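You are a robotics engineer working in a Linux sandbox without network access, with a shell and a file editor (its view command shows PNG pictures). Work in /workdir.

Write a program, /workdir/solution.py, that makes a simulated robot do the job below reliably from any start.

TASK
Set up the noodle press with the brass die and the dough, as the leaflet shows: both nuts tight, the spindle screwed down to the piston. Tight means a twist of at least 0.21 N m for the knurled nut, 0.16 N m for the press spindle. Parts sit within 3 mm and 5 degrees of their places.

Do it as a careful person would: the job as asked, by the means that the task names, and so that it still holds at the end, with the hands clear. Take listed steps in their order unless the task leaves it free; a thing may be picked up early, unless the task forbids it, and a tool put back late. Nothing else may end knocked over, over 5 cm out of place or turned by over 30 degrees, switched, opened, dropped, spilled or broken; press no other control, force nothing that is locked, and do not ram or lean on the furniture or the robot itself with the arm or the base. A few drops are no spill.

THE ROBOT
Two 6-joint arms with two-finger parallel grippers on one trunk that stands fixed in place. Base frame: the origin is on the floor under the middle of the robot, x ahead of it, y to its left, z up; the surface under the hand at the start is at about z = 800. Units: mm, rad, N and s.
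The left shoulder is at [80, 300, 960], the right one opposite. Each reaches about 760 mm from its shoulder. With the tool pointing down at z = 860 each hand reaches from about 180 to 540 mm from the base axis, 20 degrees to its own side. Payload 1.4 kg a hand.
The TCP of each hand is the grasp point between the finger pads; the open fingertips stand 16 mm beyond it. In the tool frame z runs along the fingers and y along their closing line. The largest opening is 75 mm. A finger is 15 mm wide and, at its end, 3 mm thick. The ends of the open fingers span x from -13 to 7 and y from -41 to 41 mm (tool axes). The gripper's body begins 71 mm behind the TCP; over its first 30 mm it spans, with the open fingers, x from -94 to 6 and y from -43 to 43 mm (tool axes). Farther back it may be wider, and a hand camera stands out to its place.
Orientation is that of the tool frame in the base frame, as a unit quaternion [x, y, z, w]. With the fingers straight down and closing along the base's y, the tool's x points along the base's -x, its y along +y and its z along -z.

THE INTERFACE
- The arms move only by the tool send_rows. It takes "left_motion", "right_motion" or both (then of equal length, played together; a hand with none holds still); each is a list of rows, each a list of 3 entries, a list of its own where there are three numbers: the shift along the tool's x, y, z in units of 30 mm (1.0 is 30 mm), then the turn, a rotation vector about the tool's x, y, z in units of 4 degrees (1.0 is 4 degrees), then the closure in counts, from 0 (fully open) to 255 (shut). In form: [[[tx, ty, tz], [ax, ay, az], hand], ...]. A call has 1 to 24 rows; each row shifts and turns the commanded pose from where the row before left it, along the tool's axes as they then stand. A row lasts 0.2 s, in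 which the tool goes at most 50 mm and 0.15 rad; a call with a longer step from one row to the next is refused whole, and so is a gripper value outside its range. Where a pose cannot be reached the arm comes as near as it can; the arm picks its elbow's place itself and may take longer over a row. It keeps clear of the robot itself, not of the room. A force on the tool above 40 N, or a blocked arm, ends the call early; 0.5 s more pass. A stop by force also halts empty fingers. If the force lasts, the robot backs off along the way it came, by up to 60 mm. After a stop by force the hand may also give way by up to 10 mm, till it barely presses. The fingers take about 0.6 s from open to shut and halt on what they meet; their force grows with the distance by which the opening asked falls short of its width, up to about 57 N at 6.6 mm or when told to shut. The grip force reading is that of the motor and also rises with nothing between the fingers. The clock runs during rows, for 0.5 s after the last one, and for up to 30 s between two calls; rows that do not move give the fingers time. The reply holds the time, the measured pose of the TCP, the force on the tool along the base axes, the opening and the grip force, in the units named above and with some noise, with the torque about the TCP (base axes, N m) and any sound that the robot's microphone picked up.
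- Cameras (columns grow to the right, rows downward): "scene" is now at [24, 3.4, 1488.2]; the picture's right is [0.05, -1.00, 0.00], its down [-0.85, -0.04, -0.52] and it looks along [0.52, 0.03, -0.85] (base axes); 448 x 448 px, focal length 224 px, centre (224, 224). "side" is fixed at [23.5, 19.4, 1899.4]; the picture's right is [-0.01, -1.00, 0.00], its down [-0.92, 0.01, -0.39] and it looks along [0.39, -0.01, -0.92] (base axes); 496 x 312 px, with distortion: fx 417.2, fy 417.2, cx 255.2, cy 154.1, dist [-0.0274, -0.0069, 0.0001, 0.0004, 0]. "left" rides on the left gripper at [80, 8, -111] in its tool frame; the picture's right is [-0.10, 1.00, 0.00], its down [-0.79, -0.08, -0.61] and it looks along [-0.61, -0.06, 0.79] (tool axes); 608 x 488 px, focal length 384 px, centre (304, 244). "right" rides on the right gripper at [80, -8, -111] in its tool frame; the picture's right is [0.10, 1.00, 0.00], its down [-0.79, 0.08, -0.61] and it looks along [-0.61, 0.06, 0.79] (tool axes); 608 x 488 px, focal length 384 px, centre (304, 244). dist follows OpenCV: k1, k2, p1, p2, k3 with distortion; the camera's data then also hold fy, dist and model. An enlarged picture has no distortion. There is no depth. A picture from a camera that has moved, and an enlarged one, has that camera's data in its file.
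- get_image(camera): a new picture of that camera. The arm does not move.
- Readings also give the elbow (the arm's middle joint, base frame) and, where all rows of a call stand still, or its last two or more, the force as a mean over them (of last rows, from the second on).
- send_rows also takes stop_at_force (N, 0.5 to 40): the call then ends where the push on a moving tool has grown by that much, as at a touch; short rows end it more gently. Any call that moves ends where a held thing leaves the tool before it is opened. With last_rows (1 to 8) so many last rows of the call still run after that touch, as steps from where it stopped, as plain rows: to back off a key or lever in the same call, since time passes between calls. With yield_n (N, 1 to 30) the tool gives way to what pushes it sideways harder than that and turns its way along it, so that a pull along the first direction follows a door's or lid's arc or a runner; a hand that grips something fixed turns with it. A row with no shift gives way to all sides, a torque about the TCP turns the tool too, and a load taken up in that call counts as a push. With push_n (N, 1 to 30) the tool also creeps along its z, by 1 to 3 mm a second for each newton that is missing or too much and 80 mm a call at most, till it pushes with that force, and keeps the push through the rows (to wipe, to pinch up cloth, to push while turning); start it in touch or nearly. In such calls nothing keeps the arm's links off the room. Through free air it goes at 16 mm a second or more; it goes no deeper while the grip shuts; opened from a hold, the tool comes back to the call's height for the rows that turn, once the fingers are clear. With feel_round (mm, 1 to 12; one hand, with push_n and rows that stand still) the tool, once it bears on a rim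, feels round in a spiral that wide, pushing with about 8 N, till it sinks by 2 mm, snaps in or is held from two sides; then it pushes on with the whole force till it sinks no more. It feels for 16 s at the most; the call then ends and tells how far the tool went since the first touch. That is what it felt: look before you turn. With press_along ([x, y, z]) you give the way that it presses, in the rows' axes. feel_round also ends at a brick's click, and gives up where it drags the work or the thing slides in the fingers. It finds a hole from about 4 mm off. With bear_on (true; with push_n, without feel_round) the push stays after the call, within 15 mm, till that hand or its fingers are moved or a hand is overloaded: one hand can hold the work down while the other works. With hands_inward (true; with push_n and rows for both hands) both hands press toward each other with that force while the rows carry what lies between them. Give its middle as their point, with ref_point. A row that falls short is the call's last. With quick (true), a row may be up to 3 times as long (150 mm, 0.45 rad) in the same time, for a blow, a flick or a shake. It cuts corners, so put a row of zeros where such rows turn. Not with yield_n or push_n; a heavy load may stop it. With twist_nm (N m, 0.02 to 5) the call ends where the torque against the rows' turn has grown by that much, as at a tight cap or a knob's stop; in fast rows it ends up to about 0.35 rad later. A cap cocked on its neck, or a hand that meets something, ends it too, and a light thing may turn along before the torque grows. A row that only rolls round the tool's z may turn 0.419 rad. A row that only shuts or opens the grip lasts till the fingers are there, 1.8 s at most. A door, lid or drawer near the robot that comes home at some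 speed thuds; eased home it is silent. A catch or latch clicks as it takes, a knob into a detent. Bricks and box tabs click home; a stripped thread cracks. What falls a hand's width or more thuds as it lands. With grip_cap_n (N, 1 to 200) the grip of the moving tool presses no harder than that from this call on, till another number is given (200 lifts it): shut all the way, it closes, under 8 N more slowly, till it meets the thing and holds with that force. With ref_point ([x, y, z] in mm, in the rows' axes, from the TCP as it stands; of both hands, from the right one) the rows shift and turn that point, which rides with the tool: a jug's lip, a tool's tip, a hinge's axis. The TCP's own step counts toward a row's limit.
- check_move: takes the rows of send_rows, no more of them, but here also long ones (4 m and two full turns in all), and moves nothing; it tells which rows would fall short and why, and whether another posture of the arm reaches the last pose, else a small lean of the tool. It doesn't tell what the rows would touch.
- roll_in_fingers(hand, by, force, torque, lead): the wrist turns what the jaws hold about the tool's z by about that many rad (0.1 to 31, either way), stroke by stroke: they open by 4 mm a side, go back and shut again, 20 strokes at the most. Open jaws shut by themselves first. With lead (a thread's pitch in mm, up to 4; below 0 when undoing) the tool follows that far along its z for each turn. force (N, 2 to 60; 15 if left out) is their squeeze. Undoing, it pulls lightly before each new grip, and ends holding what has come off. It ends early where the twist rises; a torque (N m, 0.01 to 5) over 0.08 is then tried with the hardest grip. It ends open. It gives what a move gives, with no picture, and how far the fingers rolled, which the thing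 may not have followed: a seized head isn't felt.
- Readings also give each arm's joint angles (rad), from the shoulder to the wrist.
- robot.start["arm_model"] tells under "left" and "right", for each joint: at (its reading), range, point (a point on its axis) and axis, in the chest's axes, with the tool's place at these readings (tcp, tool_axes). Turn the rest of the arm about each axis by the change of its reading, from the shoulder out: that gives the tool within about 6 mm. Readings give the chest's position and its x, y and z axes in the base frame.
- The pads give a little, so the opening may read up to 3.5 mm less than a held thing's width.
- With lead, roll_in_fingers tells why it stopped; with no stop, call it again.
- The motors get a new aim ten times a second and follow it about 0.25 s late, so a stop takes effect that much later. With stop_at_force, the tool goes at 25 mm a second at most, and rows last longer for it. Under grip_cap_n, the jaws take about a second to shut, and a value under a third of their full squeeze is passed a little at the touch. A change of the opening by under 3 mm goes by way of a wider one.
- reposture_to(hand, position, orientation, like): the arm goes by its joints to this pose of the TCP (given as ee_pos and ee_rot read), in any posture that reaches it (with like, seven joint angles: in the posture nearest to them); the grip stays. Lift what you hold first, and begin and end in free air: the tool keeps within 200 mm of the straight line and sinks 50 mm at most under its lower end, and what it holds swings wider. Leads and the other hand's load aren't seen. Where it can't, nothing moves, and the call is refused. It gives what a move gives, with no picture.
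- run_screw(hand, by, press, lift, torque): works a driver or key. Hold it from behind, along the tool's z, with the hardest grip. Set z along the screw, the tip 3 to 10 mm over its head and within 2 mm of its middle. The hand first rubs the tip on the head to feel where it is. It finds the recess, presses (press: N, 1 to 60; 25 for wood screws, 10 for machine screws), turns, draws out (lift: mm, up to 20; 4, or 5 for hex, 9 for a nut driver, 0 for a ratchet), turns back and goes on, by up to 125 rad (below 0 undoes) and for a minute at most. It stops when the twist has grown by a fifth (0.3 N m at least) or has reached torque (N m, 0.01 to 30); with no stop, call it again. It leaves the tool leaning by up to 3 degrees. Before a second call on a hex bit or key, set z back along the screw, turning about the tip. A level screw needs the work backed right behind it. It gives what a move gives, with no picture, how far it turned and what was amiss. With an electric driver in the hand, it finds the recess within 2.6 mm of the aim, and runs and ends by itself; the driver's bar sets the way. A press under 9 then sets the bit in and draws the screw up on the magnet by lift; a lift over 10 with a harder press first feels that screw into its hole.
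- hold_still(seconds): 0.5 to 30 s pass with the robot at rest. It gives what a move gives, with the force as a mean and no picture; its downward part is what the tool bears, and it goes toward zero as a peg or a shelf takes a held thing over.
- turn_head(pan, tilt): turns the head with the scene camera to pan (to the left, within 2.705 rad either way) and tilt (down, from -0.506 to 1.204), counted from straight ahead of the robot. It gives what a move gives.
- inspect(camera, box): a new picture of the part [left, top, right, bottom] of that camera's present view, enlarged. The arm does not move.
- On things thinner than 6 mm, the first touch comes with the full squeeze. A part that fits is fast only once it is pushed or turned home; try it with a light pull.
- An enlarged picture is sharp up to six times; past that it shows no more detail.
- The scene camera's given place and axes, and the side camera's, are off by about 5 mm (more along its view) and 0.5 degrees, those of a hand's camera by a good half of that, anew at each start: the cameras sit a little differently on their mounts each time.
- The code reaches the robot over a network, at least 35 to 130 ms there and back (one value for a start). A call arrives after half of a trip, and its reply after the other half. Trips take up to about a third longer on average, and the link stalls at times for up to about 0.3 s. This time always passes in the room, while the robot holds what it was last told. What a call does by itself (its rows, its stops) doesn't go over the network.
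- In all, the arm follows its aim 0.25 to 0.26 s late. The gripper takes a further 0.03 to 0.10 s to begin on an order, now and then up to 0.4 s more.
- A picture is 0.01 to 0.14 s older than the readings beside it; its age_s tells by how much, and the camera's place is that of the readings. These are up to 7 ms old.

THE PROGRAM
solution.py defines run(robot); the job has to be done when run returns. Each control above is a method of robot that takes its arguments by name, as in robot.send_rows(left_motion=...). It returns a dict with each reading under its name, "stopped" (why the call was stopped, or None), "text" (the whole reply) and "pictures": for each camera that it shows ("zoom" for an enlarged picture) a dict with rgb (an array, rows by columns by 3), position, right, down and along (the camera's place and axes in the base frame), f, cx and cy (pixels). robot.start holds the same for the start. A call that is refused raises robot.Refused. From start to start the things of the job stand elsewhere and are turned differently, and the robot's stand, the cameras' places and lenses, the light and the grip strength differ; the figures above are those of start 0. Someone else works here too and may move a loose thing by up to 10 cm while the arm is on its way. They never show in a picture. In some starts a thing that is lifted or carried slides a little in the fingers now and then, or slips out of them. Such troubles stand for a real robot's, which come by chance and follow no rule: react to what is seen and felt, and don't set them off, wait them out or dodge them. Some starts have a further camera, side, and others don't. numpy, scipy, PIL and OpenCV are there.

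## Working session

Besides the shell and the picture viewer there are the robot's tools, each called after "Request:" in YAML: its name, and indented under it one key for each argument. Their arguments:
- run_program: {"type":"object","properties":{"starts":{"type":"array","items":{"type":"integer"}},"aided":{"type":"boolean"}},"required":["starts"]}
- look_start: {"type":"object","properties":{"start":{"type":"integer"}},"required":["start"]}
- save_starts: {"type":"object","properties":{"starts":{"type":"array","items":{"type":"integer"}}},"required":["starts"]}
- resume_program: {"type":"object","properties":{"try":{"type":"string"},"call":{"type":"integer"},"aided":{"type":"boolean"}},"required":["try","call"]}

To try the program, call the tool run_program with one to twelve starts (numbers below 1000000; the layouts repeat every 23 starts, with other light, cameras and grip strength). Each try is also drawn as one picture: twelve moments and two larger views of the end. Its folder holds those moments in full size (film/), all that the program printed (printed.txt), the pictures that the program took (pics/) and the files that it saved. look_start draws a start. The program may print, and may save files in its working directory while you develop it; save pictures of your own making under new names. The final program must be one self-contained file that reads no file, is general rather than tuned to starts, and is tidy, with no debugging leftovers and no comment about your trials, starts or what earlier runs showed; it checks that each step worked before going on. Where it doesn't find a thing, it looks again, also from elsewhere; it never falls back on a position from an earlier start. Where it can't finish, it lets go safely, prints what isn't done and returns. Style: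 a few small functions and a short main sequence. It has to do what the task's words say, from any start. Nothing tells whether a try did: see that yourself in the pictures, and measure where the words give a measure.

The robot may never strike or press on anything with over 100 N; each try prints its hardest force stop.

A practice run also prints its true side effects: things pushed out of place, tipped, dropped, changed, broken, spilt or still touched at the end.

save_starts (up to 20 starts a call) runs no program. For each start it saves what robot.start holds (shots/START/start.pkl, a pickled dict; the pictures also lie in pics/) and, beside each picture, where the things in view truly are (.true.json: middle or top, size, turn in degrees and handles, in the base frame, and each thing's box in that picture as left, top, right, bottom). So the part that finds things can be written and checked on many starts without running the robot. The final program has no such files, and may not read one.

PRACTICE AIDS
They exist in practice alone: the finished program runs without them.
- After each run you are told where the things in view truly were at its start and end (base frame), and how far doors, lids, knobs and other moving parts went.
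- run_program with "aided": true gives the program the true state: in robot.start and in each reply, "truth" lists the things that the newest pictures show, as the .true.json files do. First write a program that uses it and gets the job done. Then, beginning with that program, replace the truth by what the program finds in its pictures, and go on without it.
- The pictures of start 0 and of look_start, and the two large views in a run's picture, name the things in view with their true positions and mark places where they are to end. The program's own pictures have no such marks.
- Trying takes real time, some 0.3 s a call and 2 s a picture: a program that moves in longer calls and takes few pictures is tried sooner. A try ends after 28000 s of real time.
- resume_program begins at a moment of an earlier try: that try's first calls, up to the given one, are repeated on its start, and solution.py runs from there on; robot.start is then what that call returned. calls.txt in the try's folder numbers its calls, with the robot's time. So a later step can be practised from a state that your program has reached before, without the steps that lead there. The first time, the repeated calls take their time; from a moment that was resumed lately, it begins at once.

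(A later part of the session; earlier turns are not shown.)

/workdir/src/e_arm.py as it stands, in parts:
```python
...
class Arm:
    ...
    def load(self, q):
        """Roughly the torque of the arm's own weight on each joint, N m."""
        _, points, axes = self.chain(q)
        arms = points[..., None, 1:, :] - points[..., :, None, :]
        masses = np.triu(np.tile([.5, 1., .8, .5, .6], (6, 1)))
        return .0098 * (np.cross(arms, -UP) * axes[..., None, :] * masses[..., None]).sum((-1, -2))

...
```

```bash
cd /workdir; ls; ls src dev runs; wc -l src/*.py; cat src/a_geometry.py src/b_parts.py
```

```text
dev
kin.py
mont.py
pics
runs
shots
solution.py
src
start0
v
dev:
base0.py
e1.py
e2.py
e3.py
e4.py
kin0.py
lib.py
t1.py
t2.py
t3.py
t4.py
t5.py
vis0.py

runs:
002_start1
003_start0
004_start0
005_start0
005_start12
005_start2
006_start2
007_start0

src:
a_geometry.py
b_parts.py
c_belief.py
d_vision.py
e_arm.py
  164 src/a_geometry.py
   39 src/b_parts.py
   79 src/c_belief.py
  186 src/d_vision.py
  180 src/e_arm.py
  648 total
"""Sets up the noodle press: die, barrel, dough, piston, yoke, both nuts, spindle.

Every part has a small solid model. Its edges are matched in the pictures, and one Kalman
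filter holds the poses of the parts together with the errors of the arms and the cameras.
The top of the press is too high for an upright tool, so the hands lean and turn the nuts
and the spindle in strokes about the thread's own axis.  Units: mm, rad, N.
"""
import cv2
import numpy as np
from scipy.linalg import block_diag
from scipy.spatial import ConvexHull
from scipy.spatial.transform import Rotation

DEG = np.pi / 180
UP = np.array([0., 0., 1.])
TABLE = 800.
ORIGIN = np.array([400., 0., 900.])     # twists are taken about this point


class Failed(Exception):
    """A step that could not be done."""


# ---------------------------------------------------------------- frames

def norm(v):
    return np.linalg.norm(v, axis=-1)


def rot(vector):
    return Rotation.from_rotvec(vector).as_matrix()


def rotvec(R):
    return Rotation.from_matrix(R).as_rotvec()


def frame(position=(0, 0, 0), R=np.eye(3)):
    T = np.eye(4)
    T[:3, :3], T[:3, 3] = R, position
    return T


def inv(T):
    return np.linalg.inv(T)


def apply(T, points):
    return np.asarray(points, float) @ np.swapaxes(T[..., :3, :3], -1, -2) + \
        (T[:3, 3] if T.ndim == 2 else T[:, None, :3, 3])


def turned(angle):
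    return frame(R=rot(angle * UP))


def raised(T, height):
    return frame(height * UP) @ T


def heading(T):
    return np.arctan2(T[1, 0], T[0, 0])


def tilt(T):
    return np.arccos(np.clip(T[2, 2], -1, 1))


def between(A, B, share):
    turn = rotvec(B[:3, :3] @ A[:3, :3].T)
    return frame(A[:3, 3] + share * (B[:3, 3] - A[:3, 3]), rot(share * turn) @ A[:3, :3])


# ---------------------------------------------------------------- solids

def ring(x, radius, z):
    """Points and tangents along a level circle."""
    t = np.linspace(0, 2 * np.pi, 56 if radius > 10 else 20, endpoint=False)
    return np.c_[x + radius * np.cos(t), radius * np.sin(t), z + 0 * t,
                 -np.sin(t), np.cos(t), 0 * t]


def line(a, b):
    """Points and tangents along a straight edge."""
    a, step = np.array(a, float), np.subtract(b, a)
    count = int(np.clip(norm(step) / 3, 3, 24))
    share = np.arange(1, count + 1)[:, None] / (count + 1)
    return np.c_[a + share * step, np.tile(step / norm(step), (count, 1))]


def cylinder_span(x, radius, start, way):
    """Where rays enter and leave an endless upright cylinder."""
    p, d = start[:, :2] - (x, 0), way[:, :2]
    a, b = (d * d).sum(1) + 1e-12, (p * d).sum(1)
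    half = np.sqrt(np.maximum(b * b - a * ((p * p).sum(1) - radius ** 2), 0))
    return (-b - half) / a, (-b + half) / a


class Solid:
    """A convex body within planes and, if it has a radius, a cylinder; it may have bores."""

    def __init__(self, colour, planes, corners, outline, radius=0, x=0, bores=()):
        self.colour, self.planes, self.corners = colour, np.array(planes, float), corners
        self.outline, self.radius, self.x, self.bores = outline, radius, x, bores

    def edges(self, eye):
        if not self.radius:
            return self.outline
        dx, dy = eye[0] - self.x, eye[1]
        side = np.arccos(min(1, self.radius / np.hypot(dx, dy)))
        low, high = self.corners[:, 2].min(), self.corners[:, 2].max()
        feet = [(self.x + self.radius * np.cos(t), self.radius * np.sin(t))
                for t in np.arctan2(dy, dx) + np.array([side, -side])]
        return self.outline + [line((*p, low), (*p, high)) for p in feet if high - low > 3]

    def blocks(self, start, way):
        rate = way @ self.planes[:, :3].T + 1e-12
        t = -(start @ self.planes[:, :3].T + self.planes[:, 3] + .05) / rate
        enter = np.where(rate < 0, t, 0).max(1).clip(0)
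        leave = np.where(rate > 0, t, 1e4).min(1)
        if self.radius:
            first, last = cylinder_span(self.x, self.radius - .05, start, way)
            enter, leave = np.maximum(enter, first), np.minimum(leave, last)
        hit = leave - enter > .3
        for x, radius in self.bores:
            first, last = cylinder_span(x, radius + .05, start, way)
            hit &= (first > enter + .2) | (last < leave - .2)
        return hit

    def distance(self, points):
        depth = points @ self.planes[:, :3].T + self.planes[:, 3]
        if self.radius:
            side = norm(points[..., :2] - (self.x, 0)) - self.radius
            depth = np.stack([depth.max(-1), side], -1)
        else:
            low, high = self.corners.min(0), self.corners.max(0)
            boxed = norm(np.maximum(np.maximum(low - points, points - high), 0))
            return np.where(boxed > 0, np.maximum(boxed, depth.max(-1)), depth.max(-1))
        return norm(depth.clip(0)) + depth.max(-1).clip(max=0)


def tube(colour, radius, low, high, bore=0, x=0, rims=(0, 1)):
    levels = [(low, high)[i] for i in rims]
    outline = [ring(x, r, z) for r in (radius, bore) if r for z in levels]
    corners = np.vstack([ring(x, radius, z)[::4, :3] for z in (low, high)])
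    return Solid(colour, [(0, 0, 1, -high), (0, 0, -1, low)], corners, outline,
                 radius, x, [(x, bore)] if bore else [])


def plate(colour, quarter, low, high, bores=(), rims=(0, 1)):
    """A prism whose plan is the given quarter, mirrored both ways."""
    q = np.array(quarter, float)
    plan = np.r_[q, q[::-1] * (-1, 1), -q, q[::-1] * (1, -1)]
    levels = [(low, high)[i] for i in rims]
    outline = [ring(x, r, z) for x, r in bores for z in levels]
    for a, b in zip(plan, np.roll(plan, -1, 0)):
        outline += [line((*a, z), (*b, z)) for z in levels]
    return hull(colour, [(*p, z) for p in plan for z in (low, high)], outline, bores)


def hull(colour, corners, outline=(), bores=()):
    planes = np.unique(ConvexHull(corners).equations.round(6), axis=0)
    return Solid(colour, planes, np.array(corners, float), list(outline), bores=bores)


# ---------------------------------------------------------------- the parts

POST, SHELF, SHOULDER, STUD = 68., 85., 174.3, 190.     # the stand: post distance and heights

SHAPES = {
    'stand': [plate('green', [(89.3, 64.3)], 0, 15.8, rims=[1]),
              plate('green', [(80.8, 13.6), (20, 35.9)], SHELF - 7.5, SHELF, [(0, 24)])]
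    + [solid for x in (-POST, POST) for solid in (
        tube('any', 6.95, 16, SHELF - 7.5, x=x, rims=[0]),
        tube('any', 6.95, SHELF, SHOULDER, x=x),
        tube('any', 3.8, SHOULDER, STUD, x=x, rims=[]))],
    'die': [tube('brass', 30, 6, 21, 27), tube('brass', 23, 0, 6, rims=[])],
    'spare die': [tube('any', 30, 6, 21, 27), tube('any', 23, 0, 6, rims=[])],
    'barrel': [tube('any', 26, 0, 85, 22.7)],
    'dough': [tube('any', 21, 2, 46), tube('any', 19, 46, 48, rims=[1])],
    'piston': [tube('blue', 22, 0, 14), tube('blue', 7.5, 14, 34)],
    'yoke': [plate('green', [(81, 14)], 0, 8, [(-POST, 4.7), (POST, 4.7)]),
             tube('brass', 12, 8, 18, 6.5)],
    'nut': [tube('black', 14.7, 0, 13), tube('black', 9, 13, 17, rims=[])],
    'spindle': [plate('red', [(27.5, 7.5)], 68.5, 83.5), tube('any', 5.5, 0, 68, rims=[])],
    'block': [plate('wood', [(40, 40)], 0, 12, rims=[1]), tube('wood', 15, 12, 45)],
    'board': [plate('wood', [(35, 35)], 0, 8, rims=[1])],
}

# A finger in sections: tool z, near and far tool x, thickness.
FINGER = [(15.5, 6.5, -3, 3), (-8, 7, -23, 9), (-46, 8, -48, 26), (-70, 8, -92, 26)]


def hand_solids(opening):
    solids = [hull('black', [(x, y, z) for x in (8, -94) for y in (-62, 62) for z in (-62, -100)]),
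              tube('black', 38, -250, -100, x=-42, rims=[])]
    for side in (-1, 1):
        for pair in zip(FINGER, FINGER[1:]):
            solids.append(hull('black', [(x, side * (opening / 2 + y), z)
                                         for z, near, far, thick in pair
                                         for x in (near + .7, far - .7) for y in (-.7, thick + .7)]))
    return solids
```

```bash
cd /workdir; cat src/c_belief.py src/d_vision.py
```

```text
# ---------------------------------------------------------------- what is known, and how well

class Belief:
    """One Gaussian over the values of all blocks (poses and arm errors)."""

    def __init__(self):
        self.blocks, self.cov = [], np.zeros((0, 0))

    def add(self, block, sigma):
        block.slots = np.arange(len(sigma)) + len(self.cov)
        self.blocks.append(block)
        self.cov = block_diag(self.cov, np.diag(np.square(sigma)))

    def loosen(self, slots, sigma, keep=1.):
        self.cov[slots] *= np.reshape(keep, (-1, 1))
        self.cov[:, slots] *= keep
        self.cov[slots, slots] += np.square(sigma)

    def root(self):
        scale = np.sqrt(np.diag(self.cov)) + 1e-12
        values, vectors = np.linalg.eigh(self.cov / np.outer(scale, scale))
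        return scale[:, None] * (vectors * np.sqrt(values.clip(0)))[:, values > 1e-10]

    def values(self):
        return [block.value for block in self.blocks]

    def set(self, values, change=None):
        for block, value in zip(self.blocks, values):
            block.value = value if change is None else block.changed(value, change[block.slots])


def spread(across, along, lean=0., spin=0.):
    """Standard deviations of a pose in its own axes: two in mm, two in degrees."""
    return np.array([across, across, along, lean * DEG, lean * DEG, spin * DEG])


class Node:
    """An uncertain pose, given in the frame of its parent."""

    def __init__(self, belief, parent, value, sigma):
        self.belief, self.parent, self.value = belief, parent, value
        belief.add(self, sigma)

    @staticmethod
    def changed(value, change):
        return value @ frame(change[:3], rot(change[3:]))

    def pose(self):
        return self.parent.pose() @ self.value if self.parent else self.value

    def jacobian(self):
        J = self.parent.jacobian() if self.parent else np.zeros((6, len(self.belief.cov)))
        T = self.pose()
        R = T[:3, :3]
        J[:, self.slots] = np.block([[R, np.cross(R.T, ORIGIN - T[:3, 3]).T], [0 * R, R]])
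        return J

    def put(self, parent, pose, sigma):
        """Starts afresh from this pose in the base frame."""
        self.parent, self.value = parent, inv(parent.pose()) @ pose
        self.belief.loosen(self.slots, sigma, keep=0.)

    def loosen(self, sigma):
        self.belief.loosen(self.slots, sigma)


class Part(Node):
    def __init__(self, belief, name, kind):
        super().__init__(belief, None, np.eye(4), np.zeros(6))
        self.name, self.kind, self.solids = name, kind, SHAPES[kind]

    @property
    def known(self):
        return self.parent is not None

    def corners(self):
        return np.vstack([solid.corners for solid in self.solids])


# ---------------------------------------------------------------- pictures

def ramp(x, low, high):
    return np.clip((x - low) / (high - low), 0, 1)


def colour_maps(rgb):
    """How well each pixel agrees with each material's colour, from 0 to 1."""
    level = np.log(cv2.GaussianBlur(rgb.astype(np.float32), (0, 0), .8) + 8)
    red, blue = level[..., 0] - level[..., 1], level[..., 2] - level[..., 1]
    return {'any': np.ones_like(red),
            'green': ramp(-red, .03, .2) * ramp(-blue, -.25, -.1),
            'brass': ramp(-blue, .4, .7) * ramp(-red, -.55, -.4) * ramp(level[..., 0], 3.6, 4.1),
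            'wood': ramp(-blue, .25, .45) * ramp(red, .12, .25) * ramp(-red, -.9, -.7),
            'blue': ramp(blue, .1, .3) * ramp(-red, .1, .3),
            'red': ramp(red, .4, .7) * ramp(blue, -.45, -.3),
            'black': ramp(-level.max(2), -4.8, -4.3) * ramp(-abs(red) - abs(blue), -.7, -.45)}


class View:
    """A picture, together with the node of the camera that took it."""

    def __init__(self, picture, camera):
        self.camera, self.rgb = camera, np.asarray(picture['rgb'])
        self.f, self.centre = picture['f'], np.array([picture['cx'], picture['cy']]) - .5
        self.size = np.array(self.rgb.shape[1::-1])
        self.image = cv2.GaussianBlur(16 * np.sqrt(self.rgb.astype(np.float32) + 12), (0, 0), .7)
        self.colours, self.cache = colour_maps(self.rgb), {}

    def project(self, points):
        seen = apply(inv(self.camera.pose()), points)
        return self.centre + self.f * seen[..., :2] / np.maximum(seen[..., 2:], 1)

    def contains(self, pixels, margin=4):
        return ((pixels > margin) & (pixels < self.size - 1 - margin)).all(-1)

    def sample(self, image, pixels):
        grid = pixels.astype(np.float32)
        return cv2.remap(image, grid[..., 0], grid[..., 1], cv2.INTER_LINEAR,
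                         borderMode=cv2.BORDER_REPLICATE)

    def edge_maps(self, colour, blur):
        """For eight directions, how near each pixel is to an edge beside that colour."""
        if 'edges' not in self.cache:
            gx, gy = (cv2.Sobel(self.image, cv2.CV_32F, *d) / 8 for d in ((1, 0), (0, 1)))
            xx, xy, yy = ((a * b).sum(2) for a, b in ((gx, gx), (gx, gy), (gy, gy)))
            slope = np.array([np.sqrt(abs(xx * c * c + 2 * xy * c * s + yy * s * s)) for c, s in
                              np.float32([(np.cos(a), np.sin(a)) for a in np.arange(8) * np.pi / 8])])
            slope = (slope - 1.5 * np.roll(slope, 4, 0) - .8).clip(0)
            self.cache['edges'] = slope / (slope + 6)
        if (colour, blur) not in self.cache:
            beside = .2 + .8 * cv2.dilate(self.colours[colour], np.ones((5, 5)))
            maps = np.array([cv2.GaussianBlur(m * beside, (0, 0), blur) for m in self.cache['edges']])
            maps[:, [0, -1]] = maps[:, :, [0, -1]] = 0
            self.cache[colour, blur] = np.minimum(maps * np.hypot(blur, 1.2), 1).astype(np.float16)
        return self.cache[colour, blur]

    def support(self, edges, pixels, blur):
        """The mean edge response for each of many placings (pixels: placings, points, 2)."""
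        u, v = np.moveaxis(np.clip(pixels + .5, 0, self.size - 1).astype(int), -1, 0)
        way = np.round(np.arctan2(edges.normal[:, 1], edges.normal[:, 0]) * 8 / np.pi).astype(int) % 8
        total = 0.
        for colour in set(edges.colour):
            own = edges.colour == colour
            total += self.edge_maps(colour, blur)[way[own], v[:, own], u[:, own]].sum(1, dtype=float)
        return total / len(way)

    def nearest_edges(self, edges, reach):
        """Searches across the model's edges: the offset to a real edge, and its strength."""
        steps = np.arange(-reach - 3, reach + 3.01, .5)
        across = edges.pixel[:, None] + steps[:, None] * edges.normal[:, None]
        along = edges.normal[:, None, ::-1] * (1, -1)
        profile = sum(self.sample(self.image, across + k * along) for k in (-1.2, 0, 1.2)) / 3
        slope = norm(profile[:, 5:-3] - profile[:, 3:-5])[:, 1:-1]
        beside = np.zeros(across.shape[:2])
        for colour in set(edges.colour):
            own = edges.colour == colour
            beside[own] = self.sample(self.colours[colour], across[own])
        beside = .2 + .8 * np.maximum(beside[:, 1:-11], beside[:, 11:-1])
        left, middle, right, steps = slope[:, :-2], slope[:, 1:-1], slope[:, 2:], steps[6:-6]
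        strength = ramp(middle, 2, 10) * beside * (middle > left) * (middle >= right)
        merit = strength * np.minimum(middle, 40) ** .5 * np.exp(-2 * (steps / reach) ** 2)
        best = np.arange(len(merit)), merit.argmax(1)
        bend = np.minimum(left[best] - 2 * middle[best] + right[best], -1e-6)
        return steps[best[1]] + np.clip((left[best] - right[best]) / bend / 4, -.3, .3), strength[best]


class Edges:
    """The points of some parts' edges that a view should show."""

    def __init__(self, view, parts, others=(), most=None):
        eye = view.camera.pose()[:3, 3]
        bodies = [(body.solids, body.pose()) for body in (*parts, *others)]
        rows, colour, owner = [], [], []
        for index, (solids, T) in enumerate(bodies[:len(parts)]):
            for solid in solids:
                for edge in solid.edges(apply(inv(T), eye)):
                    rows.append(np.c_[apply(T, edge[:, :3]), edge[:, 3:] @ T[:3, :3].T,
                                      np.full(len(edge), len(rows))])
                    colour += [solid.colour] * len(edge)
                    owner += [index] * len(edge)
        rows = np.vstack(rows)
        shown = np.flatnonzero(view.contains(view.project(rows[:, :3])))
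        for solids, T in bodies:
            start = apply(inv(T), rows[shown, :3])
            way = apply(inv(T), eye) - start
            length = norm(way)[:, None]
            free = np.ones(len(shown), bool)
            for solid in solids:
                if solid.distance(apply(inv(T), eye)) > 0:
                    free &= ~solid.blocks(start, way / length)
            shown = shown[free]
        if most:
            shown = shown[::len(shown) // most + 1]
        self.parts, self.point, self.group = parts, rows[shown, :3], rows[shown, 6].astype(int)
        self.colour, self.owner = np.array(colour)[shown], np.array(owner)[shown]
        self.pixel = view.project(self.point)
        tangent = view.project(self.point + .1 * rows[shown, 3:6]) - self.pixel
        self.stretch = 10 * norm(tangent)                       # pixels per mm along the edge
        self.normal = tangent[:, ::-1] * (-1, 1) / (norm(tangent)[:, None] + 1e-9)
        self.scale = view.f / norm(self.point - eye)            # pixels per mm

    def jacobian(self, view):
        """How each pixel (points, 2) moves with the belief's state."""
        T = view.camera.pose()
        seen = apply(inv(T), self.point)
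        rate = (T[:3, :2].T - (seen[:, :2] / seen[:, 2:])[..., None] * T[:3, 2]) \
            * (view.f / seen[:, 2])[:, None, None]
        twist = np.concatenate([rate, np.cross((self.point - ORIGIN)[:, None], rate)], 2)
        relative = np.array([part.jacobian() for part in self.parts]) - view.camera.jacobian()
        return twist @ relative[self.owner]


def anneal(view, edges, J):
    """A random search, coarse to fine, for the state that lays the edges on the picture's."""
    _, gain, basis = np.linalg.svd(J.reshape(-1, J.shape[2]), full_matrices=False)
    gain /= np.sqrt(len(J))
    basis, gain = basis[gain > .3], gain[gain > .3]
    if not len(gain):
        return np.zeros(J.shape[2])
    J = (J @ basis.T).reshape(-1, len(gain)).T.astype(np.float32)
    random = np.random.default_rng(0)
    blurs = [b for b in (8, 5, 3) if gain[0] > 2 * b] + [1.8, 1.]
    tries = 1.2 * random.normal(size=(6000 if gain[0] > 6 else 1500, len(gain)))
    for blur in np.repeat(blurs, 2):
        pixels = edges.pixel + (tries @ J).reshape(len(tries), -1, 2)
        merit = 150 * view.support(edges, pixels, blur) - (tries ** 2).sum(1) / 2
        best = tries[np.argsort(-merit)[:50]]
        jitter = np.minimum(.6 * blur / gain, .6) * random.uniform(.2, 1.3, (1200, 1))
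        tries = np.r_[best, np.repeat(best, 24, 0) + jitter * random.normal(size=jitter.shape)]
    return best[0] @ basis


def fit(view, parts, others=(), need=.3):
    """Corrects the belief by one picture. Returns the share of the edges that matched;
    under `need`, the belief stays as it was."""
    belief = view.camera.belief
    before, root = belief.values(), belief.root()
    edges = Edges(view, parts, others, most=160)
    if len(edges.point) < 16:
        return 0.
    state = anneal(view, edges, edges.jacobian(view) @ root)
    for reach in (4, 3, 2.5, 2, 2):
        belief.set(before, root @ state)
        edges = Edges(view, parts, others)
        if len(edges.point) < 16:
            belief.set(before)
            return 0.
        slack = np.hypot(.3, .15 * edges.scale)                 # the models' own error, pixels
        reach += round(2 * np.median(slack) - .8)
        offset, strength = view.nearest_edges(edges, reach)
        match = strength / (1 + (offset / (.35 * reach)) ** 2) ** 2
        fellows = np.bincount(edges.group, match)[edges.group]
        weight = match / (.5 / np.minimum(edges.stretch, 1) + .5 * fellows * slack ** 2)
        J = (edges.normal[:, :, None] * edges.jacobian(view)).sum(1) @ root
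        information = J.T @ (weight[:, None] * J) + np.eye(len(state))
        state = np.linalg.solve(information, J.T @ (weight * (offset + J @ state)))
    view.last = edges, match, state
    if match.mean() < need:
        belief.set(before)
    else:
        belief.set(before, root @ state)
        belief.cov = root @ np.linalg.solve(information, root.T)
    return match.mean()
```

```bash
cd /workdir; cat src/e_arm.py dev/lib.py dev/t5.py; cat mont.py
```

```text
# ---------------------------------------------------------------- the arms

JOINTS = [0, 1, 3, 4, 5, 6]
FRICTION = np.array([6, 19, 19, 23, 18, 16]) * 1e-3     # how far each joint trails its aim
PLAY = np.full(6, .12 * DEG)                            # what the calibration leaves unexplained


class Arm:
    """One arm: its kinematics, its estimated errors, and the rows that move it."""

    def __init__(self, robot, belief, name):
        self.robot, self.belief, self.name = robot, belief, name
        self.side = 1 if name == 'left' else -1
        model, chest = robot.start['arm_model'][name], robot.start['chest position']
        self.home, self.range = np.array(model['at'])[JOINTS], np.array(model['range'])[JOINTS]
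        self.points = np.array(model['point'])[JOINTS] + chest
        self.axes = np.array(model['axis'])[JOINTS]
        self.axes /= norm(self.axes)[:, None]
        self.tool = frame(np.add(model['tcp'], chest), rot(rotvec(np.transpose(model['tool_axes']))))
        self.value = np.zeros(18)                       # per joint: zero error, sag, play
        belief.add(self, np.r_[np.array([1, 2, 2, 3, 3, 3]) * DEG, np.full(6, .002), PLAY])
        self.q, self.closure, self.held, self.way = self.home, 0, None, np.zeros(6)
        self.read(robot.start)
        self.aim, self.trim = self.chain(self.q)[0], np.zeros(6)
        self.mount = inv(self.aim) @ camera_pose(robot.start['pictures'][name])
        self.camera = Node(belief, self, self.mount, spread(2.5, 3, .3, .3))

    def chain(self, q):
        """The tool's pose and the joints' points and axes, for one or many sets of angles."""
        turn = (np.atleast_2d(q) - self.home)[:, :, None, None]
        T, points, axes = np.tile(np.eye(4), (len(turn), 1, 1)), [], []
        for j, (point, axis) in enumerate(zip(self.points, self.axes)):
            points.append(T[:, :3, :3] @ point + T[:, :3, 3])
            axes.append(T[:, :3, :3] @ axis)
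            K, link = np.cross(np.eye(3), axis), np.tile(np.eye(4), (len(turn), 1, 1))
            link[:, :3, :3] += np.sin(turn[:, j]) * K + (1 - np.cos(turn[:, j])) * (K @ K)
            link[:, :3, 3] = point - link[:, :3, :3] @ point
            T = T @ link
        result = T @ self.tool, np.stack(points, 1), np.stack(axes, 1)
        return result if np.ndim(q) == 2 else [item[0] for item in result]

    def load(self, q):
        """Roughly the torque of the arm's own weight on each joint, N m."""
        _, points, axes = self.chain(q)
        arms = points[..., None, 1:, :] - points[..., :, None, :]
        masses = np.triu(np.tile([.5, 1., .8, .5, .6], (6, 1)))
        return .0098 * (np.cross(arms, -UP) * axes[..., None, :] * masses[..., None]).sum((-1, -2))

    def true(self, q):
        return q + self.value[:6] + self.value[6:12] * self.load(q) + self.value[12:]

    def solve(self, poses, start=None):
        """The angles that give these poses, and by how much they fall short."""
        poses = np.reshape(poses, (-1, 4, 4))
        q = np.tile(self.home if start is None else start, (len(poses), 1))
        if start is None:
            dx, dy = (poses[:, :2, 3] - 120 * poses[:, :2, 2] - self.points[0, :2]).T
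            q[:, 0] = np.arctan2(dy, dx) * self.axes[0, 2]
        for _ in range(25):
            T, points, axes = self.chain(q)
            miss = np.c_[poses[:, :3, 3] - T[:, :3, 3],
                         200 * rotvec(poses[:, :3, :3] @ np.swapaxes(T[:, :3, :3], 1, 2))]
            if norm(miss).max() < .01:
                break
            J = np.concatenate([np.cross(axes, T[:, None, :3, 3] - points), 200 * axes], 2)
            step = np.linalg.solve(J @ np.swapaxes(J, 1, 2) + 30 * np.eye(6), J @ miss[..., None])[..., 0]
            q = np.clip(q + step / np.maximum(abs(step).max(1, keepdims=True) / .5, 1), *self.range.T)
        return q, norm(miss)

    def angles(self, poses, start=None):
        """The readings at which the tool truly has these poses, and the room left to the limits."""
        q, miss = self.solve(poses, start)
        q = 2 * q - self.true(q)
        low = np.maximum(self.range[:, 0], [-9, -9, .45, -9, .25, -9])
        high = np.minimum(self.range[:, 1], [9, 9, 2.7, 9, 2.9, 9])
        return q, np.where(miss < .5, np.minimum(q - low, high - q).min(1), -1)

    @staticmethod
    def changed(value, change):
        return value + change

    def pose(self):
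        if self.cached[0] is not self.value:
            self.cached = self.value, self.chain(self.true(self.q))
        return self.cached[1][0]

    def jacobian(self):
        self.pose()
        _, points, axes = self.cached[1]
        twists = np.c_[np.cross(axes, ORIGIN - points), axes].T
        J = np.zeros((6, len(self.belief.cov)))
        J[:, self.slots] = np.c_[twists, twists * self.load(self.q), twists]
        return J

    def locate(self, reading):
        q = self.solve(reading, self.q)[0][0]
        keep = np.exp(-abs(q - self.q) / .2 - 1e-3)
        self.belief.loosen(self.slots[12:], PLAY * np.sqrt(1 - keep ** 2), keep)
        self.q, self.value, self.cached = q, self.value * np.r_[np.ones(12), keep], (None, None)

    def read(self, reply):
        def own(key):
            return np.array(reply[f'{self.name}_{key}'], float)
        self.locate(frame(own('ee_pos'), Rotation.from_quat(own('ee_rot')).as_matrix()))
        self.force, self.torque = own('ft_force'), own('ft_torque')
        self.opening = float(own('opening'))
        self.solids = hand_solids(round(self.opening))

    def rows_to(self, aims):
        """Rows that lead the commanded pose through these poses, in steps that are allowed."""
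        rows, passed = [], [self.aim]
        for aim in aims:
            start = passed[-1]
            whole = inv(start) @ aim
            count = int(max(norm(whole[:3, 3]) / 48, norm(rotvec(whole[:3, :3])) / .145)) + 1
            for k in range(1, count + 1):
                passed.append(between(start, aim, k / count))
                step = inv(passed[-2]) @ passed[-1]
                rows.append([(step[:3, 3] / 30).tolist(), (rotvec(step[:3, :3]) / (4 * DEG)).tolist(),
                             int(self.closure)])
        return rows, passed

    def send(self, aims, **options):
        """Plays commanded poses, one a row. Returns why the arm stopped early, or None."""
        rows, passed = self.rows_to(aims)
        for first in range(0, len(rows), 24):
            reply = self.robot.send_rows(**{self.name + '_motion': rows[first:first + 24]}, **options)
            self.read(reply)
            self.aim = passed[min(first + 24, len(rows))]
            if reply['stopped']:
                self.aim = self.chain(self.q)[0]
                return reply['stopped']
        return None

    def follow(self, path, rest=1, **options):
        """Moves along joint angles, one set a row, each joint led by what its friction takes."""
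        aims, before = [], self.q
        for q in path:
            self.way = np.clip(self.way + (q - before) / .003, -1, 1)
            aims.append(np.clip(q + FRICTION * self.way + self.trim,
                                self.range[:, 0] + .01, self.range[:, 1] - .01))
            before = q
        return self.send(self.chain(np.array(aims + aims[-1:] * rest))[0], **options)

    def sweep(self, stations, speed=40., **options):
        """Moves through sets of joint angles, easing in and out; speed is in mm a row."""
        stations = np.vstack([self.q, stations])
        poses = self.chain(stations)[0]
        turns = norm(rotvec(poses[1:, :3, :3] @ np.swapaxes(poses[:-1, :3, :3], 1, 2)))
        lengths = np.maximum(norm(np.diff(poses[:, :3, 3], axis=0)), 330 * turns) + 1e-6
        marks = np.r_[0, np.cumsum(lengths)]
        count = int(marks[-1] / speed) + 2
        pace = np.cumsum(np.minimum(np.minimum(np.arange(count), np.arange(count)[::-1]) + .7, 2))
        path = np.array([np.interp(pace / pace[-1] * marks[-1], marks, q) for q in stations.T]).T
        return self.follow(path, **options)

    def glide(self, goal, speed=15., **options):
        """Moves the tool straight to a pose."""
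        start = self.pose()
        count = int(norm(goal[:3, 3] - start[:3, 3]) / 25) + 1
        path, room = self.angles([between(start, goal, k / count) for k in range(1, count + 1)], self.q)
        if room.min() < -.15:
            raise Failed(f'the {self.name} hand cannot reach')
        return self.sweep(path, speed, **options)

    def grip(self, opening, rows=3, **options):
        self.closure = round(255 * (1 - np.clip(opening / 75, 0, 1)))
        self.send([self.aim] * rows, **options)


def camera_pose(picture):
    axes = np.c_[picture['right'], picture['down'], picture['along']]
    return frame(picture['position'], rot(rotvec(axes)))


def leaning(azimuth, lean):
    """The tool pointing down and, by `lean`, toward `azimuth`; the fingers close level."""
    return rot(azimuth * UP) @ rot([0, np.pi - lean, 0])

import glob,pickle,os,sys
_src=''.join(open(f).read() for f in sorted(glob.glob('/workdir/src/[a-y]_*.py')))
open('/tmp/core_all.py','w').write(_src)
exec(compile(_src,'/tmp/core_all.py','exec'))
np.set_printoptions(precision=2,suppress=True,linewidth=160)
from vis0 import tile
def draw(v,k=1,flip=False,crop=None,text=None,last=None):
    im=cv2.resize(np.ascontiguousarray(v.rgb[...,::-1]),None,fx=k,fy=k,interpolation=cv2.INTER_CUBIC)
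    for e,m,_ in (last or ([v.last] if hasattr(v,'last') else [])):
        for u,w in zip(e.pixel,m): cv2.circle(im,tuple(int(x) for x in ((u+.5)*k-.5)*8),7,(0,255,255) if w>.3 else (0,0,255),-1,cv2.LINE_AA,3)
    if crop: im=im[int(crop[1]*k):int(crop[3]*k),int(crop[0]*k):int(crop[2]*k)]
    if flip: im=im[::-1,::-1]
    im=np.ascontiguousarray(im)
    if text: cv2.putText(im,text,(3,12),0,.45,(255,0,255),1,cv2.LINE_AA)
    return im
class Fake:
    def __init__(s,start): s.start=start
from lib import *
import time
ims=[]
for s,S in ((12,(504,50,64)),(0,(435,19,149)),(2,(447,-24,-110))):
    rb=Fake(pickle.load(open(f'../shots/{s}/start.pkl','rb')));B=Belief();arms={h:Arm(rb,B,h) for h in('left','right')}
    table=Node(B,None,frame((400,0,TABLE)),[0,0,1.5,0,0,0]);stand=Part(B,'stand','stand')
    stand.put(table,frame((S[0]+3,S[1]-3,TABLE))@turned((S[2]+1)*DEG),spread(8,0,0,3))
    for i,e in enumerate([e for e in pickle.load(open(f'../runs/005_start{s}/log.pkl','rb')) if e['tag']=='stand']):
        t=time.time()
        if i==0: cam=Node(B,None,camera_pose(e['pic']),spread(4,6,.5,.5));oth=[]
        else:
            a=arms['left' if i<11 else 'right'];a.read(e['state']);a.locate(camera_pose(e['pic'])@inv(a.mount));cam=a.camera;oth=[a]
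        v=View(e['pic'],cam);T0=cam.pose();q=fit(v,[stand],oth);T1=cam.pose()
        print(s,i,'q %.2f'%q,'z %.1f'%norm(v.last[2]),'d',T1[:3,3]-T0[:3,3],rotvec(T1[:3,:3]@T0[:3,:3].T)/DEG,'%.2fs'%(time.time()-t))
        if i in (1,11,12): ims.append(draw(v,crop=(80,0,530,300),text=f'{s} {i} {q:.2f}'))
    print(stand.pose()[:3,3],heading(stand.pose())/DEG,[(a.value[:6]/DEG,a.value[6:12]*1e3) for a in arms.values()])
tile(ims,3,'../v/a.png')
import sys
from PIL import Image, ImageDraw
def mont(out,files,cols=3,scale=1.0):
    ims=[Image.open(f).convert('RGB') for f in files]
    ims=[i.resize((int(i.width*scale),int(i.height*scale)),Image.LANCZOS) for i in ims]
    w=max(i.width for i in ims);h=max(i.height for i in ims)
    rows=(len(ims)+cols-1)//cols
    M=Image.new('RGB',(w*cols,h*rows))
    d=ImageDraw.Draw(M)
    for k,i in enumerate(ims):
        M.paste(i,(k%cols*w,k//cols*h)); d.text((k%cols*w+3,k//cols*h+3),'/'.join(files[k].split('/')[-3::2]),fill=(255,255,0))
    M.save(out)
if __name__=='__main__':
    mont(sys.argv[1],sys.argv[4:],int(sys.argv[2]),float(sys.argv[3]))
```

```bash
cd /workdir; cat dev/base0.py | head -120; cat solution.py | tail -40; ls runs/007_start0/pics runs/005_start0/pics | head -80; python3 -c "
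import pickle
s=pickle.load(open('shots/0/start.pkl','rb'))
print(s.keys())
print(s['arm_model']['left'])
print(s['text'][:1500])
"
```

```text
import numpy as np, pickle, time
from scipy.spatial.transform import Rotation as Rot
np.set_printoptions(precision=2,suppress=True,linewidth=150)
def tool(az,lean):
    return Rot.from_euler('z',np.radians(az)).as_matrix()@Rot.from_euler('y',-np.radians(lean)).as_matrix()@np.diag([-1.,1,-1])
class B:
    def __init__(s,robot):
        s.r=robot; s.last=robot.start; s.grip={'left':0,'right':0}; s.log=[]
        s.cmd={h:s.pose(h) for h in s.grip}
    def pose(s,h): return np.array(s.last[h+'_ee_pos'],float),Rot.from_quat(s.last[h+'_ee_rot']).as_matrix()
    def rows(s,h,p1,R1,n=None,v=35,w=.11):
        p0,R0=s.cmd[h]; rv=Rot.from_matrix(R0.T@R1).as_rotvec()
        n=n or max(1,int(np.ceil(max(np.linalg.norm(p1-p0)/v,np.linalg.norm(rv)/w))))
        out=[]
        for k in range(n):
            Rk=R0@Rot.from_rotvec(rv*k/n).as_matrix()
            out.append([(Rk.T@(p1-p0)/n/30).tolist(),(rv/n/np.radians(4)).tolist(),s.grip[h]])
        s.cmd[h]=(np.array(p1,float),R1)
        return out
    def send(s,h,rows,**k):
        for i in range(0,len(rows),24):
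            t=time.time(); s.last=s.r.send_rows(**{h+'_motion':rows[i:i+24]},**k)
            if s.last['stopped']: print('STOP',s.last['stopped']);break
        return s.last
    def go(s,h,p,R=None,n=None,v=35,**k):
        R=s.cmd[h][1] if R is None else R
        s.send(h,s.rows(h,np.array(p,float),R,n,v),**k); s.show(h)
    def show(s,h,tag=''):
        p,R=s.pose(h);pc,Rc=s.cmd[h]
        print(tag,h,'t',s.last['time_s'],'cmd',pc,'err',p-pc,'rot',np.degrees(Rot.from_matrix(R@Rc.T).as_rotvec()),'F',s.last[h+'_ft_force'],'T',s.last[h+'_ft_torque'],'op',s.last[h+'_opening'],s.last[h+'_gripper_force'],list(s.last.get('pictures',{})))
    def pic(s,cam,tag=''):
        r=s.r.get_image(camera=cam); p=r['pictures'][cam]; s.keep(p,tag or cam,r); return p
    def keep(s,p,tag,r):
        s.log.append(dict(tag=tag,pic=p,state={k:v for k,v in s.last.items() if k not in('pictures','arm_model','text')},truth=r.get('truth')))
    def zoom(s,cam,view,P,mm,tag=''):
        d=np.array(P,float)-view['position'];z=d@view['along']
        u=view['cx']+view['f']*d@view['right']/z;v=view['cy']+view['f']*d@view['down']/z;w=mm*view['f']/z
        r=s.r.inspect(camera=cam,box=[int(u-w),int(v-w),int(u+w),int(v+w)]);p=r['pictures']['zoom'];s.keep(p,tag or cam+'zoom',r);return p
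    def save(s): pickle.dump(s.log,open('log.pkl','wb'))
    def ik(s,p,R,q=None):
        q=s.at.copy() if q is None else q.copy()
        for i in range(60):
            t,r,P,A=s.fk(q)
            e=np.r_[p-t,200*Rot.from_matrix(R@r.T).as_rotvec()]
            if np.linalg.norm(e)<.05:break
            J=np.c_[np.cross(A,t-P),200*A].T
            dq=np.linalg.solve(J.T@J+25*np.eye(6),J.T@e)
            q=np.clip(q+dq*min(1,.4/abs(dq).max()),s.rng[:,0],s.rng[:,1])
        return q,np.linalg.norm(e)
CAM=np.array([80.,0,-111]); RAY=np.array([-.61,0,.79])-.3*np.array([-.79,0,-.61]); RAY/=np.linalg.norm(RAY)
def run(robot):
    b=B(robot); b.show=lambda *a:None; K={h:Kin(robot.start['arm_model'][h]) for h in b.grip}
    sg={'left':1,'right':-1}
    for h in K: b.go(h,[400,300*sg[h],1050],tool(0,25))
    def shoot(h,name,P):
        v=b.pic(h,'full '+name)
        c=[t for t in b.log[-1]['truth'] if t['name']==name and 'box' in t and np.linalg.norm(np.array(t['centre'][:2])-P[:2])<9]
        if not c: return
        l,t,r,bt=c[0]['box'];u,w=(l+r)/2,(t+bt)/2;s=max((r-l)*.62,(bt-t)*.62*1.246,51)
        try:
            r=robot.inspect(camera=h,box=[int(u-s),int(w-s/1.246),int(u+s),int(w+s/1.246)]);b.keep(r['pictures']['zoom'],name,r)
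        except robot.Refused as e: print(e)
    for h,name,P,views in (('left','round noodle die',[303,348,810],((10,0,230),(10,50,290))),('left','rice dough roll',[548,399,824],((10,10,230),(20,50,260))),('left','press barrel',[490,199,842],((0,5,260),(-30,45,280))),
        ('left','press piston',[277,82,817],((-50,5,230),(-60,50,300))),('right','knurled nut',[271,-23,808],((50,5,230),(60,52,300))),('right','press yoke',[499,-337,809],((-10,5,240),(-45,50,300))),
        ('right','press spindle',[470,-188,854],((10,10,280),(20,55,260))),('right','press stand',[493,-16,980],((40,60,220),))):
        for az,lean,d in views:
            R=tool(az,lean);p=np.array(P,float)-R@RAY*d-R@CAM
            print(name,p,K[h].ik(p,R)[1])
            c=b.cmd[h][0];b.go(h,[c[0],c[1],max(c[2],970)]);b.go(h,[p[0],p[1],max(p[2],970)],R);b.go(h,p,R);b.last=robot.hold_still(seconds=.5)
            if name=='press stand':
                v=b.pic(h,'full stud');b.zoom(h,v,P,45,'stud')
            else: shoot(h,name,np.array(P))
        if name=='press piston': c=b.cmd[h][0];b.go(h,[c[0],c[1],970]);b.go(h,[350,330,1050],tool(0,25))
    b.go('right',[330,-250,1080],tool(0,30));b.go('right',[330,-130,1130],tool(85,70))
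    for az,lean in ((0,40),(-70,50),(-40,30)):
        b.go('left',[370,130,1090],tool(az,lean));b.last=robot.hold_still(seconds=.5)
        v=b.pic('right','grip');b.pic('left','own');s=b.pic('scene');b.zoom('scene',s,[320,150,1130],150,'gripscene')
    b.grip['left']=255;b.go('left',[370,130,1090],n=5);b.pic('left','own');b.pic('right','grip')
    b.save()
runs/005_start0/pics:
000_left.json
000_left.png
000_right.json
000_right.png
000_scene.json
000_scene.png
000_side.json
000_side.png
007_scene.json
007_scene.png
008_zoom.json
008_zoom.png
009_zoom.json
009_zoom.png
010_zoom.json
010_zoom.png
011_zoom.json
011_zoom.png
016_left.json
016_left.png
019_left.json
019_left.png
023_left.json
023_left.png
026_left.json
026_left.png
030_left.json
030_left.png
033_left.json
033_left.png
037_left.json
037_left.png
040_left.json
040_left.png
044_left.json
044_left.png
047_left.json
047_left.png
055_right.json
055_right.png
058_right.json
058_right.png
062_right.json
062_right.png
065_right.json
065_right.png
069_right.json
069_right.png
072_right.json
072_right.png
076_right.json
076_right.png
079_right.json
079_right.png
083_right.json
083_right.png
086_right.json
086_right.png

runs/007_start0/pics:
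000_left.json
000_left.png
000_right.json
000_right.png
000_scene.json
000_scene.png
000_side.json
000_side.png
008_left.json
008_left.png
014_left.json
014_left.png
020_left.json
020_left.png
026_left.json
026_left.png
032_left.json
032_left.png
038_left.json
dict_keys(['stopped', 'text', 'time_s', 'left_ee_pos', 'left_ee_rot', 'left_ft_force', 'left_ft_torque', 'left_opening', 'left_gripper_force', 'left_joint angles', 'left_elbow', 'right_ee_pos', 'right_ee_rot', 'right_ft_force', 'right_ft_torque', 'right_opening', 'right_gripper_force', 'right_joint angles', 'right_elbow', 'chest position', 'chest axes', 'head pan, tilt', 'pictures', 'arm_model'])
{'at': [-0.00611, 0.46234, 0.0, 1.63852, 1.02486, 1.58511, -0.01449], 'range': [[-2.58309, 3.01942], [-1.53589, 2.05949], [0.0, 0.0], [0.03491, 3.05433], [-1.53589, 1.53589], [0.03491, 3.10669], [-2.05949, 2.05949]], 'point': [[60.0, 300.0, -40.9], [80.0, 300.1, 0.0], [80.0, 300.1, 0.0], [197.7, 300.8, 236.3], [439.4, 302.3, 164.2], [480.1, 302.6, 90.8], [441.2, 302.8, 54.9]], 'axis': [[0.0, 0.0, -1.0], [-0.0061, 1.0, 0.0], [0.0, 0.0, 0.0], [-0.0061, 1.0, 0.0], [-0.0061, 1.0, 0.0], [0.9999, 0.0061, 0.016], [-0.0159, -0.0143, 0.9998]], 'slides': [False, False, False, False, False, False, False], 'tcp': [399.3, 305.1, -76.7], 'tool_axes': [[-0.9998, 0.0085, -0.0158], [0.0082, 0.9999, 0.0145], [0.0159, 0.0143, -0.9998]]}
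time_s: 0.0
left_ee_pos: [399.3, 305.1, 883.3]
left_ee_rot: [0.004, 1.0, 0.007, 0.008]
left_ft_force: [-0.4, 0.5, -0.1]
left_ft_torque: [-0.03, -0.03, 0.0]
left_opening: 75.1
left_gripper_force: 0.0
left_joint angles: [-0.005, 0.463, 0.0, 1.639, 1.025, 1.585, -0.014]
left_elbow: [196.1, 300.8, 1193.0]
right_ee_pos: [400.2, -304.4, 883.9]
right_ee_rot: [-0.005, 1.0, -0.011, 0.009]
right_ft_force: [-0.1, 0.8, 0.8]
right_ft_torque: [-0.02, 0.02, -0.01]
right_opening: 75.0
right_gripper_force: 0.2
right_joint angles: [-0.002, 0.463, 0.0, 1.634, 1.026, 1.592, -0.012]
right_elbow: [197.8, -296.3, 1199.8]
chest position: [0.1, 0.1, 959.9]
chest axes: [[1.0, 0.0, 0.0], [0.0, 1.0, 0.0], [0.0, 0.0, 1.0]]
head pan, tilt: [0.049, 1.023]
```

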